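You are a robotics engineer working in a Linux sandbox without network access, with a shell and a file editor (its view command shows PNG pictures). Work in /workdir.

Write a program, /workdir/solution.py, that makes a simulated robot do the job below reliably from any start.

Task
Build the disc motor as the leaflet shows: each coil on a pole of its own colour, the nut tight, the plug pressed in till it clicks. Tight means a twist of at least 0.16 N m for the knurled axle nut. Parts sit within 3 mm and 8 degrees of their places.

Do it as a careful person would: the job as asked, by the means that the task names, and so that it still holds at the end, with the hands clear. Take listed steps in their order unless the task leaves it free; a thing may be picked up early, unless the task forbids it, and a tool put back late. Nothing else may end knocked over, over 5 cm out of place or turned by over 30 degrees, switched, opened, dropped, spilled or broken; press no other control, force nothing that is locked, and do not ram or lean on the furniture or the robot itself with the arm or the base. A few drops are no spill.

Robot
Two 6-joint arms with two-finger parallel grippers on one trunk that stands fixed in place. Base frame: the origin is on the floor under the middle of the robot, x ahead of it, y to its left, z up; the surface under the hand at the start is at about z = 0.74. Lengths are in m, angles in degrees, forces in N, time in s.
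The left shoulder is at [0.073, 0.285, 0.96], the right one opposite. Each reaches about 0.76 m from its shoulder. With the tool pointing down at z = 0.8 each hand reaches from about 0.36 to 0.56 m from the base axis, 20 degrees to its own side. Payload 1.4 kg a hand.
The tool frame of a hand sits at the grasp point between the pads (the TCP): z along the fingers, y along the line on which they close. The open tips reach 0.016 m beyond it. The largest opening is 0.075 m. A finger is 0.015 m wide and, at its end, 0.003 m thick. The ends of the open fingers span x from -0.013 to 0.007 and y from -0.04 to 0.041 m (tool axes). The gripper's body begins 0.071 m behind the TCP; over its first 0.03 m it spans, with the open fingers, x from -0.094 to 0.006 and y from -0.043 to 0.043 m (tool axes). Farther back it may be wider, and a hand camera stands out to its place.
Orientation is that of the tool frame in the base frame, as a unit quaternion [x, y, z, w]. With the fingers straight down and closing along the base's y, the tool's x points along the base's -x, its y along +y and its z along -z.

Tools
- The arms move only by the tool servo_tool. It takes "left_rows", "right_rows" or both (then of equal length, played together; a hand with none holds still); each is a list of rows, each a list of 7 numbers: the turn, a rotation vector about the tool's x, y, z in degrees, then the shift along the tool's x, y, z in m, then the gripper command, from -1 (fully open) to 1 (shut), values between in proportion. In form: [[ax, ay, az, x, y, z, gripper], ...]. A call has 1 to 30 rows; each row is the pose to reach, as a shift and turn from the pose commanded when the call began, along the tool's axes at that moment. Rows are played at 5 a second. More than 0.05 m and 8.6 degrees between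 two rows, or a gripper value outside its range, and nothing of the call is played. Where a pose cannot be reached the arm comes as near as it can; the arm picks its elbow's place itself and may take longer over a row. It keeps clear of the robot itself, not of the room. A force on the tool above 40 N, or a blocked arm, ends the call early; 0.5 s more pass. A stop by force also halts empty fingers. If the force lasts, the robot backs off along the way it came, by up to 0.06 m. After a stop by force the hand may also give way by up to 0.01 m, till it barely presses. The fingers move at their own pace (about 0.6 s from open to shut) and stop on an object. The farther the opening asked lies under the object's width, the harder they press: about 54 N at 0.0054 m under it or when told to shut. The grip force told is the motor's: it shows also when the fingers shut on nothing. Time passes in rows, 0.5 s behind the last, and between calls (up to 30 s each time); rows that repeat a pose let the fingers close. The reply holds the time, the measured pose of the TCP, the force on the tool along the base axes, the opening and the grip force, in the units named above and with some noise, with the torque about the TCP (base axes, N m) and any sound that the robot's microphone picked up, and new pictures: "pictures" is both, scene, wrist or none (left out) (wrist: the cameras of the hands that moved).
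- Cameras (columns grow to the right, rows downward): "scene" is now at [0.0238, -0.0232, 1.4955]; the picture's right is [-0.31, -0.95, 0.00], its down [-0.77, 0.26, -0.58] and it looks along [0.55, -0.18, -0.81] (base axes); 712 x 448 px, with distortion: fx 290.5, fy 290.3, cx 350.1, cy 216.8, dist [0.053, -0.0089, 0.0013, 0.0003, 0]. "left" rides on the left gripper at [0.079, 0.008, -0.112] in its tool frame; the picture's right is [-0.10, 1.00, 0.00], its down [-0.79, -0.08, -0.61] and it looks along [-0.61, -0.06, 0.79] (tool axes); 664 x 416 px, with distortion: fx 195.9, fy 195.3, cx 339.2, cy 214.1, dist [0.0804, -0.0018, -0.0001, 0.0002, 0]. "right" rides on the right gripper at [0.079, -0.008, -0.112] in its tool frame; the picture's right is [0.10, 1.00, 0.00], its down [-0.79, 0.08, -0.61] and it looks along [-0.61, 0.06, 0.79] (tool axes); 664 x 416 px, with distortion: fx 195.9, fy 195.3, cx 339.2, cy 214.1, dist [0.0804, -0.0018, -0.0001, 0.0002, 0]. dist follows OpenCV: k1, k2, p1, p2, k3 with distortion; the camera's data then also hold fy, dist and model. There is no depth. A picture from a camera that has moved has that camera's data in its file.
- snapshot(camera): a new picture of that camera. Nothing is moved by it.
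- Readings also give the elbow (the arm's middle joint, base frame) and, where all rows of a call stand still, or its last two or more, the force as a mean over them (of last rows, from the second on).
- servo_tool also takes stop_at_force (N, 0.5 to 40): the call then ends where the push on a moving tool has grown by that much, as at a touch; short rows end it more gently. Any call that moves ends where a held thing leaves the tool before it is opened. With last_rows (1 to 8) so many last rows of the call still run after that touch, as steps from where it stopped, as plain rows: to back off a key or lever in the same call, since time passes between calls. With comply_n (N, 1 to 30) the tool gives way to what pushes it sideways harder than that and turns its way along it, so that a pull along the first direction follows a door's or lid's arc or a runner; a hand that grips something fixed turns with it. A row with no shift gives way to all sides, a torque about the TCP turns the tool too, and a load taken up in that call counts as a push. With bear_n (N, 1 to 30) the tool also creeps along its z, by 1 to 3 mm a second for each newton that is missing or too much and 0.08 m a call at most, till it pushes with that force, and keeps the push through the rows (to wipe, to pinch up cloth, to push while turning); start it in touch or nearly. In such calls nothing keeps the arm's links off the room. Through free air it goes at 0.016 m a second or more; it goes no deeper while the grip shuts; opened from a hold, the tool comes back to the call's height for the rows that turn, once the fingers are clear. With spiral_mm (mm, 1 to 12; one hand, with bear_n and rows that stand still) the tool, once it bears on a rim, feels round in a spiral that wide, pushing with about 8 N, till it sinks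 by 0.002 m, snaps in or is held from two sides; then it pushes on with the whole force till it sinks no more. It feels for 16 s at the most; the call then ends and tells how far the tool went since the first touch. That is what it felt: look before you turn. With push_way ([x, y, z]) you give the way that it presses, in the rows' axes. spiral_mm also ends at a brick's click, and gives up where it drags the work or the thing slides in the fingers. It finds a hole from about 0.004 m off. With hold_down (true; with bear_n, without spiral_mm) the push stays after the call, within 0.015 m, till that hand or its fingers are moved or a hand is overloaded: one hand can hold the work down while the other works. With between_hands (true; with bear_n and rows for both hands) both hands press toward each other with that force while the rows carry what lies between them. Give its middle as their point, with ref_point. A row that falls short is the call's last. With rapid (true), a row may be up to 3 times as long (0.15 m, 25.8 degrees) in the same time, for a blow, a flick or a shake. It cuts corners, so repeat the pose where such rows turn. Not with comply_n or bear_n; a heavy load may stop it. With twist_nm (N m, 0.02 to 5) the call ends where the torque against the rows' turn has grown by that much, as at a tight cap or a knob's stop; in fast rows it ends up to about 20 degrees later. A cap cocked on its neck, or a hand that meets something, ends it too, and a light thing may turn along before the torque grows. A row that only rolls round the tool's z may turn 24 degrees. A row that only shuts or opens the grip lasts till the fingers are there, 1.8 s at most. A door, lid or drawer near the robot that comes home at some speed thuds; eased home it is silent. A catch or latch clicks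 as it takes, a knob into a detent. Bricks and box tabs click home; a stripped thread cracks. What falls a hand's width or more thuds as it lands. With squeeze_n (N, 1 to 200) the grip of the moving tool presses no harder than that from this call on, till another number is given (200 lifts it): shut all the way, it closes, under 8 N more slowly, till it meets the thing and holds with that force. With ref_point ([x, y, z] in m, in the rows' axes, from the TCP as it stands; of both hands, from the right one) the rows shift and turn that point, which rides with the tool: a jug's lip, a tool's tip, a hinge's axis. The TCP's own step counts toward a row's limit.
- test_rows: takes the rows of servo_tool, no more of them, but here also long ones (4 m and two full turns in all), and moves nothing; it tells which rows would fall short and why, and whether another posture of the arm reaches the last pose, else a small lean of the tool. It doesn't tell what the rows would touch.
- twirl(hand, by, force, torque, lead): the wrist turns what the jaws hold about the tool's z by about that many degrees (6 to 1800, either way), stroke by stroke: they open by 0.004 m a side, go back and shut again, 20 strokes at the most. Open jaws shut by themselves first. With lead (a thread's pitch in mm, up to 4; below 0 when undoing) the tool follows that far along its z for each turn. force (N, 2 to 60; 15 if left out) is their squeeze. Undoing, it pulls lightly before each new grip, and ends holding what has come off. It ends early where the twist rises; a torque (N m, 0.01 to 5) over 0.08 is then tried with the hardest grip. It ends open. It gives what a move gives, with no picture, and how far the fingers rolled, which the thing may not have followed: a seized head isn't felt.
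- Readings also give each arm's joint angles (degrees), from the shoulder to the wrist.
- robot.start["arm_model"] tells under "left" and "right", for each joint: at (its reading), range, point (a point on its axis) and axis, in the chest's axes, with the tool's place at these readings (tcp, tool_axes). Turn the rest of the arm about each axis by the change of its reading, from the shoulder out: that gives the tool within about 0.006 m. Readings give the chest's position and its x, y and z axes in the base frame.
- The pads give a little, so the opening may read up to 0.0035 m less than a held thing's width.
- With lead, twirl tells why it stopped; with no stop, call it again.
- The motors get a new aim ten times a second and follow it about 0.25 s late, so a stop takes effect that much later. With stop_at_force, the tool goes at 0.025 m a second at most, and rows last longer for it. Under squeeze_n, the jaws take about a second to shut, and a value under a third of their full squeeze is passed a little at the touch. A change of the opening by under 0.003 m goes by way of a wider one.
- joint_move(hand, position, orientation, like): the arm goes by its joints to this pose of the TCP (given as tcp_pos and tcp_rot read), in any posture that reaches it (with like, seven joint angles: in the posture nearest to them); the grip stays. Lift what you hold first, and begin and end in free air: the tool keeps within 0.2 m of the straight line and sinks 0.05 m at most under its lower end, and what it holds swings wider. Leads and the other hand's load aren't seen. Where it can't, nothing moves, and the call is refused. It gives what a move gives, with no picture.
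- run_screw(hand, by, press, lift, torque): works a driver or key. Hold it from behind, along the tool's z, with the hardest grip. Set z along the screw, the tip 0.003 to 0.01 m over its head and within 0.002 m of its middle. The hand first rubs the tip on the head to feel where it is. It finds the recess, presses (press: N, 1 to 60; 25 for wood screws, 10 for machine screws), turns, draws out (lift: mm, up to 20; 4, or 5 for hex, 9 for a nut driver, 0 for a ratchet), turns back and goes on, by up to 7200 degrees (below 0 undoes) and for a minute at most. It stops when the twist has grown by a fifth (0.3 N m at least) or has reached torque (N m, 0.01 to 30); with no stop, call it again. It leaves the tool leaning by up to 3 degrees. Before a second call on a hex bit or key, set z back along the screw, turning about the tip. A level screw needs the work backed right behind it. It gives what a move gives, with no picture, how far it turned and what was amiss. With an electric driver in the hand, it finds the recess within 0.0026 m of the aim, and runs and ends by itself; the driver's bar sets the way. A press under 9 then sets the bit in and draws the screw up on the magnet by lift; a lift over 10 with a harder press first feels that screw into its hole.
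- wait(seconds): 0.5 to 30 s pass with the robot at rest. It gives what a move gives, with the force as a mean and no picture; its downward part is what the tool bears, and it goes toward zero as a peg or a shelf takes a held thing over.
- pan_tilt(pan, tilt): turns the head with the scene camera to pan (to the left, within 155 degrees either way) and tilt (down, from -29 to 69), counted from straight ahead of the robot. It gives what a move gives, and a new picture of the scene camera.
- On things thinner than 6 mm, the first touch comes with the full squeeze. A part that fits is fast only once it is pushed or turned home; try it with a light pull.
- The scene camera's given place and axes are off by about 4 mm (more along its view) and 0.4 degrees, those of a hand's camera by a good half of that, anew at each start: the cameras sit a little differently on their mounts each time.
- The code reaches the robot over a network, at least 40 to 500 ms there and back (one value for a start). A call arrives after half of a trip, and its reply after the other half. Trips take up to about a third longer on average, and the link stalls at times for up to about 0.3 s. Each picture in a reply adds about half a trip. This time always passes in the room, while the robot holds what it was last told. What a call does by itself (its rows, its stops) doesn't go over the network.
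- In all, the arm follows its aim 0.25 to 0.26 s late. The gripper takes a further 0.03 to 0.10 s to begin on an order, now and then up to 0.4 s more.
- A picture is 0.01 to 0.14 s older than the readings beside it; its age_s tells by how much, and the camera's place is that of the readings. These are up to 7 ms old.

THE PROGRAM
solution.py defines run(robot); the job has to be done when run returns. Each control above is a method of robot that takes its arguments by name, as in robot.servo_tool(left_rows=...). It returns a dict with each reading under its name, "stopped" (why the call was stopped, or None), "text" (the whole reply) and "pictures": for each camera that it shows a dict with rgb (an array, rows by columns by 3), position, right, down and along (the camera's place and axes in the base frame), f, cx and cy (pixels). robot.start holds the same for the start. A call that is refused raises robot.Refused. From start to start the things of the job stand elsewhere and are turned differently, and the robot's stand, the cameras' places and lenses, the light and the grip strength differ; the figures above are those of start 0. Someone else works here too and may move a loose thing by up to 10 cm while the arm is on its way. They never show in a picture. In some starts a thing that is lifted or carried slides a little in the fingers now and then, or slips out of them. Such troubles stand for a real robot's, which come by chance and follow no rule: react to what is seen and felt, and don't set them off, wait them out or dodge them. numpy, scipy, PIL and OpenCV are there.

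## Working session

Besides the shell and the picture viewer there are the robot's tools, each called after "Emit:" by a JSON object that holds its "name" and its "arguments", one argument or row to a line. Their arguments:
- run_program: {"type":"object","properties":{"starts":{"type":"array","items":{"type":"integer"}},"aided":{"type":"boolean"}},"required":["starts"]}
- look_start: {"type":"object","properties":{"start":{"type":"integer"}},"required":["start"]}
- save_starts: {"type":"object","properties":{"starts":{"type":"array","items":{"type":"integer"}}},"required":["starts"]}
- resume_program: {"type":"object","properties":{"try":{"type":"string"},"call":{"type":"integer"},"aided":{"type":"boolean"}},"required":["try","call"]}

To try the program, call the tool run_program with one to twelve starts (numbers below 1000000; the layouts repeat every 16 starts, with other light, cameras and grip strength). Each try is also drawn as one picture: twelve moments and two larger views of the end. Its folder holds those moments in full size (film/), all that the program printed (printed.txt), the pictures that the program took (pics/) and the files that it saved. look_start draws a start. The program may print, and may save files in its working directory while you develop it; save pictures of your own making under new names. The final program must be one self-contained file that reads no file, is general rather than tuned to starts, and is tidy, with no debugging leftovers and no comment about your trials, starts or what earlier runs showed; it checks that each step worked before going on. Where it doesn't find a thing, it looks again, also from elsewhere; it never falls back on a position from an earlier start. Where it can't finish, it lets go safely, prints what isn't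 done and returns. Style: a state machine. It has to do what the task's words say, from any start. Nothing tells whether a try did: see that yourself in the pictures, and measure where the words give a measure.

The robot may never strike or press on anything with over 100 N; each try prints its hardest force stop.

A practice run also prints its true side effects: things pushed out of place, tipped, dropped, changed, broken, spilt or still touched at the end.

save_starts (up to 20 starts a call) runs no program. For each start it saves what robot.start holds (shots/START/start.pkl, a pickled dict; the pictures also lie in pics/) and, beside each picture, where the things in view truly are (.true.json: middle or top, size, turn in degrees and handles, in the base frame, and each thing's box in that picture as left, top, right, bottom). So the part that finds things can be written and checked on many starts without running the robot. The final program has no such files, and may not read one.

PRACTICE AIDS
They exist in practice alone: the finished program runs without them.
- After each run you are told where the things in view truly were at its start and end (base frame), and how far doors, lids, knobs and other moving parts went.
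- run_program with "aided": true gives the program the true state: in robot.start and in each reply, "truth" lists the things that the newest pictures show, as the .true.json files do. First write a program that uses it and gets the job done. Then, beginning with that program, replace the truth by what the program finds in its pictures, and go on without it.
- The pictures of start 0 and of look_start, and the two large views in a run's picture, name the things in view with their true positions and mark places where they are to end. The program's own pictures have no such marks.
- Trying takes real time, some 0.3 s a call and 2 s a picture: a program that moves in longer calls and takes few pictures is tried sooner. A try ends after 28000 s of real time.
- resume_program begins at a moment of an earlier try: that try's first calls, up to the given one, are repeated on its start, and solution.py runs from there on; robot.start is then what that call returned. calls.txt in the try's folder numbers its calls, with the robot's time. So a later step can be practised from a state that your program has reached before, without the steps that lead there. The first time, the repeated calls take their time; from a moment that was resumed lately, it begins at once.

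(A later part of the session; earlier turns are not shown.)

View /workdir/v/a.png

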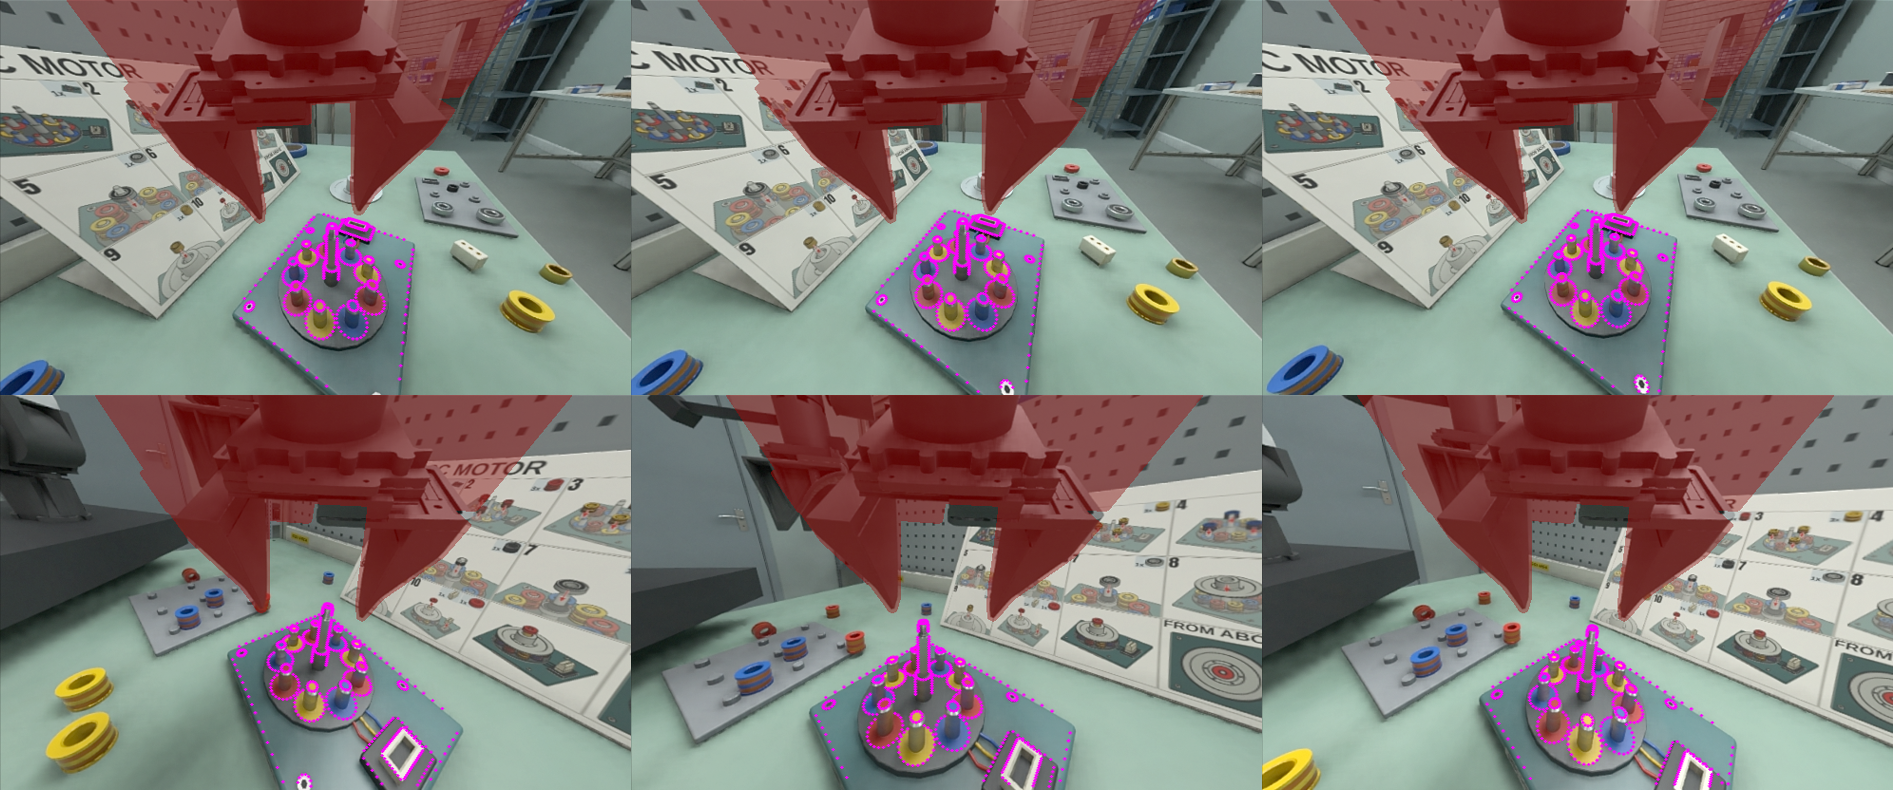

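```bash
cd /workdir && ls -la . src
```

```text
.:
total 88
drwxr-xr-x 10 agent agent  4096 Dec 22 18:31 .
drwxr-xr-x 22 root  root   4096 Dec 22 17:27 ..
drwxr-xr-x  2 agent agent  4096 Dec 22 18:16 data
-rw-r--r--  1 agent agent  3041 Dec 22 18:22 dev.py
-rw-r--r--  1 agent agent  1700 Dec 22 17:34 kin.py
-rw-r--r--  1 agent agent   639 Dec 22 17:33 mont.py
drwxr-xr-x  2 agent agent  4096 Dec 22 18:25 old
drwxr-xr-x  2 agent agent  4096 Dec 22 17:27 pics
drwxr-xr-x 21 agent agent  4096 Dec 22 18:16 runs
drwxr-xr-x 18 agent agent  4096 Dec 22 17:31 shots
-rw-r--r--  1 agent agent 22003 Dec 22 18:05 solution.py
drwxr-xr-x  2 agent agent  4096 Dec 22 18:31 src
drwxr-xr-x  3 agent agent  4096 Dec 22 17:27 start0
-rw-r--r--  1 agent agent  1041 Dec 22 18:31 t_gp.py
-rw-r--r--  1 agent agent  1361 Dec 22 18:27 t_survey.py
drwxr-xr-x  2 agent agent  4096 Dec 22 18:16 v

src:
total 76
drwxr-xr-x  2 agent agent  4096 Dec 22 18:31 .
drwxr-xr-x 10 agent agent  4096 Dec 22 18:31 ..
-rw-r--r--  1 agent agent  2664 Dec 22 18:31 a_geometry.py
-rw-r--r--  1 agent agent 12724 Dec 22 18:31 b_vision.py
-rw-r--r--  1 agent agent  3711 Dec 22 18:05 c_kinematics.py
-rw-r--r--  1 agent agent  6060 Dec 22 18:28 d_models.py
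-rw-r--r--  1 agent agent 20031 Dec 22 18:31 e_survey.py
-rw-r--r--  1 agent agent 14804 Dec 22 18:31 f_arm.py
```

```bash
cd /workdir && cat src/a_geometry.py src/b_vision.py src/c_kinematics.py
```

```text
from itertools import pairwise, product

import cv2
import numpy as np
from scipy.linalg import block_diag
from scipy.spatial.transform import Rotation

MM = 1e-3
DEG = np.pi / 180
X_AXIS, Y_AXIS, UP = np.eye(3)
TABLE = 0.74


# ---------------------------------------------------------------- geometry

def turn(vector):
    """Rotation matrix of a rotation vector."""
    return cv2.Rodrigues(np.asarray(vector, float))[0]


def turn_vector(matrix):
    return Rotation.from_matrix(matrix).as_rotvec()


def frame(position=(0, 0, 0), rotation=None):
    pose = np.eye(4)
    pose[:3, 3] = position
    if rotation is not None:
        pose[:3, :3] = rotation
    return pose


def inverse(pose):
    return frame(-pose[:3, :3].T @ pose[:3, 3], pose[:3, :3].T)


def apply(pose, points):
    return np.asarray(points) @ pose[:3, :3].T + pose[:3, 3]


def shifted(pose, shift):
    return frame(pose[:3, 3] + shift, pose[:3, :3])


def nudged(pose, twist):
    """The pose shifted by twist[:3] and turned about its own origin by twist[3:], both in base axes."""
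    return frame(pose[:3, 3] + twist[:3], turn(twist[3:]) @ pose[:3, :3])


def twist_between(start, end):
    return np.r_[end[:3, 3] - start[:3, 3], turn_vector(end[:3, :3] @ start[:3, :3].T)]


def norm(vector):
    return float(np.linalg.norm(vector))


def unit(vector):
    return vector / np.maximum(np.linalg.norm(vector, axis=-1, keepdims=True), 1e-12)


def wrap(angle, period=2 * np.pi):
    return (angle + period / 2) % period - period / 2


def level(azimuth):
    return np.array([np.cos(azimuth), np.sin(azimuth), 0.0])


def azimuth_of(vector):
    return float(np.arctan2(vector[1], vector[0]))


def angle_between(a, b):
    return float(np.arctan2(norm(np.cross(a, b)), a @ b))


def swing(a, b):
    """The shortest rotation that takes direction a to direction b."""
    axis = np.cross(a, b)
    return turn(unit(axis) * angle_between(a, b))


def standing(position, yaw=0.0):
    return frame(position, turn(UP * yaw))


def attitude(heading, pitch, bank=0.0):
    """Tool axes with the fingers leaning by pitch toward the heading, the camera behind them."""
    return turn(UP * heading) @ turn(-Y_AXIS * pitch) @ turn(X_AXIS * bank) @ np.diag([-1.0, 1.0, -1.0])


def covariance(rotation, spreads):
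    """Covariance of a twist in base axes, from its spreads along and about these axes."""
    axes = np.kron(np.eye(2), rotation)
    return axes @ np.diag(np.square(spreads)) @ axes.T


def carry(offset):
    """Matrix that restates a twist about a point that lies at this offset."""
    matrix = np.eye(6)
    matrix[:3, 3:] = np.cross(np.eye(3), offset).T
    return matrix


# ---------------------------------------------------------------- pictures and edge fitting

class View:
    """A picture, its lens, and the place its camera is believed to have."""

    def __init__(self, picture):
        self.rgb = np.ascontiguousarray(picture["rgb"][:, :, :3]).astype(np.float32)
        self.focal = np.array([picture["f"], picture.get("fy", picture["f"])], float)
        self.centre = np.array([picture["cx"], picture["cy"]], float)
        self.lens = np.asarray(picture.get("dist", np.zeros(5)), float)
        axes = np.column_stack([picture["right"], picture["down"], picture["along"]])
        self.pose = frame(picture["position"], Rotation.from_matrix(axes).as_matrix())
        self.size = np.array(self.rgb.shape[1::-1])
        self.blocked = np.zeros(self.rgb.shape[:2], bool)
        self.smooth = cv2.GaussianBlur(self.rgb, (0, 0), 0.6)

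    @property
    def eye(self):
        return self.pose[:3, 3]

    def pixels(self, local):
        """Pixels of points in the camera's own axes."""
        depth = np.maximum(local[..., 2], 1e-3)
        x, y = np.clip(local[..., 0] / depth, -3, 3), np.clip(local[..., 1] / depth, -3, 3)
        k1, k2, p1, p2, k3 = self.lens
        r2 = np.minimum(x * x + y * y, 4.0)
        gain = 1 + r2 * (k1 + r2 * (k2 + r2 * k3))
        bent = np.stack([x * gain + 2 * p1 * x * y + p2 * (r2 + 2 * x * x),
                         y * gain + p1 * (r2 + 2 * y * y) + 2 * p2 * x * y], -1)
        return bent * self.focal + self.centre

    def project(self, points):
        return self.pixels(apply(inverse(self.pose), points))

    def rays(self, pixels):
        matrix = np.array([[self.focal[0], 0, self.centre[0]], [0, self.focal[1], self.centre[1]], [0, 0, 1]])
        flat = cv2.undistortPointsIter(np.asarray(pixels, float).reshape(-1, 1, 2), matrix, self.lens, None, None,
                                       (cv2.TERM_CRITERIA_COUNT, 20, 0)).reshape(-1, 2)
        return unit(np.c_[flat, np.ones(len(flat))] @ self.pose[:3, :3].T).reshape(np.shape(pixels)[:-1] + (3,))

    def on_level(self, pixels, height):
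        """Where the rays through these pixels meet a level plane."""
        rays = self.rays(pixels)
        return self.eye + rays * (height - self.eye[2]) / np.minimum(rays[..., 2:], -1e-3)

    def shows(self, pixels, masked=True):
        inside = np.all((pixels >= 3) & (pixels <= self.size - 4), -1)
        at = np.clip(np.rint(pixels).astype(int), 0, self.size - 1)
        return inside & ~self.blocked[at[..., 1], at[..., 0]] if masked else inside

    def sample(self, pixels, image=None):
        image = self.smooth if image is None else image
        grid = np.asarray(pixels, np.float32).reshape(-1, 2)
        count = len(grid)
        grid = np.r_[grid, np.zeros((-count % 512, 2), np.float32)].reshape(-1, 512, 2)
        values = cv2.remap(image, grid, None, cv2.INTER_LINEAR, borderMode=cv2.BORDER_REPLICATE)
        return values.reshape((-1,) + image.shape[2:])[:count].reshape(np.shape(pixels)[:-1] + image.shape[2:])


# A cue is the mix of red, green and blue that is higher on the inner side of an edge; ANY takes every change.
RED = (0.8, -0.4, -0.4)
YELLOW = (0.45, 0.35, -0.8)
BLUE = (-0.45, -0.35, 0.8)
BRIGHT = (0.33, 0.34, 0.33)
DARK = (-0.33, -0.34, -0.33)
ANY = (0.0, 0.0, 0.0)
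EDGE_NOISE = 0.6  # pixels


class Shape:
    """A body as upright cylinders and boxes, with the edges that a picture can show of it. Built in millimetres."""

    def __init__(self):
        self.cylinders = np.zeros((0, 5))
        self.boxes = np.zeros((0, 6))
        self.marks = np.zeros((0, 15))
        self.flanks = []

    def add_marks(self, points, tangents, outward, cue, facing=None):
        columns = [points * MM, tangents, outward, cue, np.zeros(3) if facing is None else facing]
        self.marks = np.r_[self.marks, np.hstack([np.broadcast_to(c, (len(points), 3)) for c in columns])]

    def ring(self, radius, height, cue, count=32, at=(0, 0), facing=0):
        """A level circle; facing +1 or -1 keeps it to views from above or below."""
        angles = (np.arange(count) + 0.5) * 2 * np.pi / count
        radial = np.c_[np.cos(angles), np.sin(angles), np.zeros(count)]
        self.add_marks(radial * radius + [*at, height], np.cross(UP, radial), radial, cue, UP * facing)

    def line(self, start, end, outward, cue, count=12):
        start, end = np.array(start, float), np.array(end, float)
        steps = np.linspace(0.08, 0.92, count)[:, None]
        self.add_marks(start + steps * (end - start), unit(end - start), outward, cue)

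    def rectangle(self, low, high, height, cue, step):
        corners = [(low[0], low[1]), (high[0], low[1]), (high[0], high[1]), (low[0], high[1])]
        for a, b in zip(corners, corners[1:] + corners[:1]):
            way = np.r_[np.subtract(b, a), 0]
            self.line([*a, height], [*b, height], unit(np.cross(way, UP)), cue, max(4, int(norm(way) / step)))

    def cylinder(self, radius, low, high, at=(0, 0), cue=None, count=8):
        """A solid cylinder; with a cue, its two outlines count as edges."""
        low, high = sorted((low, high))
        self.cylinders = np.r_[self.cylinders, np.array([[*at, radius, low, high]]) * MM]
        if cue is not None:
            heights = np.linspace(low, high, count + 2)[1:-1]
            self.flanks.append((np.array([*at, 0.0]) * MM, radius * MM, heights * MM, cue))

    def box(self, low, high):
        self.boxes = np.r_[self.boxes, np.array([[*low, *high]]) * MM]

    def hides(self, points, eye, inset=0.35 * MM):
        """Which of these points the solids hide from the eye; all in the shape's own axes."""
        ray = eye - points
        ray = np.where(np.abs(ray) < 1e-9, 1e-9, ray)
        hidden = np.zeros(len(points), bool)
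        if len(self.cylinders):
            c = self.cylinders
            off = points[:, None, :2] - c[:, :2]
            a = (ray[:, :2] ** 2).sum(1)[:, None]
            b = (off * ray[:, None, :2]).sum(2)
            root = b * b - a * ((off ** 2).sum(2) - (c[:, 2] - inset) ** 2)
            half = np.sqrt(np.maximum(root, 0))
            low = (c[:, 3] + inset / 2 - points[:, 2:]) / ray[:, 2:]
            high = (c[:, 4] - inset / 2 - points[:, 2:]) / ray[:, 2:]
            enter = np.maximum(np.maximum((-b - half) / a, np.minimum(low, high)), 0)
            leave = np.minimum(np.minimum((-b + half) / a, np.maximum(low, high)), 1)
            hidden |= ((root > 0) & (enter < leave)).any(1)
        if len(self.boxes):
            low = (self.boxes[:, :3] + inset - points[:, None]) / ray[:, None]
            high = (self.boxes[:, 3:] - inset - points[:, None]) / ray[:, None]
            enter = np.maximum(np.minimum(low, high).max(2), 0)
            hidden |= (enter < np.minimum(np.maximum(low, high).min(2), 1)).any(1)
        return hidden

    def edges(self, eye):
        """The marks seen from this eye: rows of point, tangent, outward way, cue and facing."""
        blocks = [self.marks]
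        for centre, radius, heights, cue in self.flanks:
            toward = (eye - centre) * [1, 1, 0]
            if norm(toward) > 1.3 * radius:
                spread = np.arccos(radius / norm(toward))
                for side in (-spread, spread):
                    radial = level(azimuth_of(toward) + side)
                    block = np.tile(np.r_[centre + radial * radius, UP, radial, cue, 0, 0, 0], (len(heights), 1))
                    block[:, 2] = heights
                    blocks.append(block)
        marks = np.vstack(blocks)
        marks = marks[((eye - marks[:, :3]) * marks[:, 12:15]).sum(1) >= 0]
        return marks[~self.hides(marks[:, :3], eye)]


class Trace:
    """The visible edges of a shape as they fall in a picture."""

    def __init__(self, view, shape, pose, others=(), masked=True):
        marks = shape.edges(apply(inverse(pose), view.eye))
        points = apply(pose, marks[:, :3])
        keep = (points - view.eye) @ view.pose[:3, 2] > 0.02
        for other, other_pose in others:
            back = inverse(other_pose)
            keep &= ~other.hides(apply(back, points), apply(back, view.eye), -0.7 * MM)
        pixels = view.project(points)
        keep &= view.shows(pixels, masked)
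        marks, self.points, self.pixels = marks[keep], points[keep], pixels[keep]
        along = unit(view.project(self.points + 1e-4 * marks[:, 3:6] @ pose[:3, :3].T) - self.pixels)
        outward = view.project(self.points + 1e-4 * marks[:, 6:9] @ pose[:3, :3].T) - self.pixels
        normals = along[:, ::-1] * [1, -1]
        self.normals = normals * np.where((normals * outward).sum(1) < 0, -1, 1)[:, None]
        self.cues, self.marks = marks[:, 9:12], marks

    def __len__(self):
        return len(self.points)

    def strength(self, drop):
        """How well colour drops across the edges (marks by tries by colours) answer the cues."""
        cued = np.einsum("ntc,nc->nt", drop, self.cues)
        return np.where(self.cues.any(1)[:, None], cued, 0.5 * np.linalg.norm(drop, axis=2))

    def measure(self, view, reach):
        """Offset along each normal to the best edge within reach, and that edge's strength."""
        steps = np.arange(-reach - 1.5, reach + 1.51, 0.5)
        profile = view.sample(self.pixels[:, None] + steps[:, None] * self.normals[:, None])
        strength = self.strength(profile[:, :-4] - profile[:, 4:])
        steps = steps[2:-2]
        middle = strength[:, 1:-1]
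        peaks = (middle >= strength[:, :-2]) & (middle > strength[:, 2:])
        merit = np.where(peaks, np.sqrt(np.maximum(middle, 0)) * np.exp(-0.5 * (steps[1:-1] / reach) ** 2), 0)
        best = merit.argmax(1) + 1
        rows = np.arange(len(best))
        before, peak, after = strength[rows, best - 1], strength[rows, best], strength[rows, best + 1]
        offset = steps[best] + 0.25 * (before - after) / np.minimum(before - 2 * peak + after, -1e-6)
        found = merit.max(1) > 0
        return np.where(found, offset, 0), np.where(found, peak, 0)

    def best_shift(self, view, reach, step=1.5, masked=True):
        """The shift of the whole trace that fits the picture best, and its score from 0 to 1."""
        line = np.arange(-reach, reach + 1e-6, step)
        shifts = np.stack(np.meshgrid(line, line), -1).reshape(-1, 2)
        at = self.pixels[:, None] + shifts
        across = self.normals[:, None] * step
        strength = self.strength(view.sample(at - across) - view.sample(at + across))
        seen = view.shows(at, masked)
        score = (np.tanh(strength / 25) * seen).sum(0) / np.maximum(seen.sum(0), 0.6 * len(self))
        score -= 0.03 * (shifts ** 2).sum(1) / reach ** 2
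        return shifts[score.argmax()], float(score.max())

    def slopes(self, view, origin):
        """How the edges move along their normals with a twist of the body about this origin."""
        gradient = np.stack([((view.project(self.points + 1e-5 * axis) - self.pixels) * self.normals).sum(1)
                             for axis in np.eye(3)], 1) / 1e-5
        return np.c_[gradient, np.cross(self.points - origin, gradient)]


class Fit:
    """A shape's pose in one picture: support is the share of its visible edges that were found."""

    def __init__(self, pose, support=0.0, count=0, information=None):
        self.pose, self.support, self.count = pose, support, count
        self.information = np.zeros((6, 6)) if information is None else information


def fit_shape(view, shape, pose, spread, others=(), reaches=(4, 3, 2, 1.5, 1.5), prior=None, masked=True):
    """Pull a pose onto the picture's edges; spread is the covariance of the twist that the prior pose allows."""
    prior = pose if prior is None else prior
    stiffness = np.linalg.inv(np.diag(np.square(spread)) if np.ndim(spread) == 1 else spread)
    fit = Fit(pose)
    for reach in reaches:
        trace = Trace(view, shape, pose, others, masked)
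        if len(trace) < 8:
            return Fit(pose)
        offset, strength = trace.measure(view, reach)
        slopes = trace.slopes(view, pose[:3, 3])
        trust = np.clip((strength - 3) / 20, 0, 1)
        away, step = twist_between(prior, pose), np.zeros(6)
        for scale in (reach, 0.5 * reach, max(0.3 * reach, 0.45)):
            weight = trust / (1 + ((offset - slopes @ step) / scale) ** 2) ** 2 / EDGE_NOISE ** 2
            information = slopes.T @ (slopes * weight[:, None])
            step = np.linalg.solve(information + stiffness, slopes.T @ (weight * offset) - stiffness @ away)
        pose = nudged(pose, step)
        found = (np.abs(offset - slopes @ step) < 0.8) * np.clip(strength / 12, 0, 1)
        fit = Fit(pose, float(found.mean()), len(trace), information)
    return fit


# ---------------------------------------------------------------- kinematics

def spin(axis, angles):
    """Rotation matrices about a coordinate axis, one for each angle."""
    i, j = (axis + 1) % 3, (axis + 2) % 3
    matrices = np.zeros(np.shape(angles) + (3, 3))
    matrices[..., axis, axis] = 1
    matrices[..., i, i] = matrices[..., j, j] = np.cos(angles)
    matrices[..., j, i] = np.sin(angles)
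    matrices[..., i, j] = -np.sin(angles)
    return matrices


class Linkage:
    """Closed-form kinematics of one arm. Joints: yaw, shoulder, elbow bend, wrist pitch, wrist side, roll."""

    TOOL = np.array([[0.0, 0, 1], [0, 1, 0], [-1, 0, 0]])

    def __init__(self, start, hand):
        model = start["arm_model"][hand]
        points, axes = np.array(model["point"]) + start["chest position"], np.array(model["axis"])
        self.base = np.r_[points[0, :2], points[1, 2]]
        self.reach_out = norm(points[1] - self.base)
        self.upper, self.fore = norm(points[3] - points[1]), norm(points[4] - points[3])
        link = unit(np.cross(axes[4], axes[5]))
        link *= np.sign(link @ (points[6] - points[4]))
        self.link = link @ (points[5] - points[4])
        wrist = points[4] + self.link * link
        self.tip = np.array(model["tool_axes"]) @ (np.add(model["tcp"], start["chest position"]) - wrist)
        crook = np.radians(model["at"][3]) - angle_between(points[3] - points[1], points[4] - points[3])
        ranges = np.radians(model["range"])
        yaw = np.abs(ranges[0]).min()
        self.limits = np.array([[-yaw, yaw], ranges[1], [0, ranges[3, 1] - crook], ranges[4] + crook,
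                                ranges[5] - np.pi / 2, ranges[6]])

    def forward(self, joints):
        yaw, shoulder, bend, pitch, side, roll = np.moveaxis(joints, -1, 0)
        slopes = (shoulder, shoulder + bend, shoulder + bend + pitch)
        lengths = (self.upper, self.fore, self.link)
        out = self.reach_out + sum(length * np.sin(slope) for length, slope in zip(lengths, slopes))
        up = sum(length * np.cos(slope) for length, slope in zip(lengths, slopes))
        poses = np.tile(np.eye(4), np.shape(yaw) + (1, 1))
        poses[..., :3, :3] = spin(2, yaw) @ spin(1, slopes[2] - np.pi / 2) @ spin(2, side) @ spin(0, roll) @ self.TOOL
        poses[..., :3, 3] = (self.base + np.stack([out * np.cos(yaw), out * np.sin(yaw), up], -1)
                             + poses[..., :3, :3] @ self.tip)
        return poses

    def backward(self, poses):
        """Joints for tool poses; the bend is below zero by how far a pose is out of reach."""
        wrist = poses[..., :3, 3] - poses[..., :3, :3] @ self.tip - self.base
        yaw = np.arctan2(wrist[..., 1], wrist[..., 0])
        local = spin(2, -yaw) @ poses[..., :3, :3] @ self.TOOL.T
        slope = np.arctan2(-local[..., 2, 0], local[..., 0, 0]) + np.pi / 2
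        side = np.arcsin(np.clip(local[..., 1, 0], -1, 1))
        roll = np.arctan2(-local[..., 1, 2], local[..., 1, 1])
        out = np.hypot(wrist[..., 0], wrist[..., 1]) - self.reach_out - self.link * np.sin(slope)
        up = wrist[..., 2] - self.link * np.cos(slope)
        cosine = (out ** 2 + up ** 2 - self.upper ** 2 - self.fore ** 2) / (2 * self.upper * self.fore)
        bend = np.arccos(np.clip(cosine, -1, 1))
        shoulder = np.arctan2(out, up) - np.arctan2(self.fore * np.sin(bend), self.upper + self.fore * np.cos(bend))
        return np.stack([yaw, shoulder, bend - np.maximum(cosine - 1, 0), slope - shoulder - bend, side, roll], -1)

    def slack(self, joints):
        """How far the tightest joint is from its limit."""
        return np.minimum(joints - self.limits[:, 0], self.limits[:, 1] - joints).min(-1)
```

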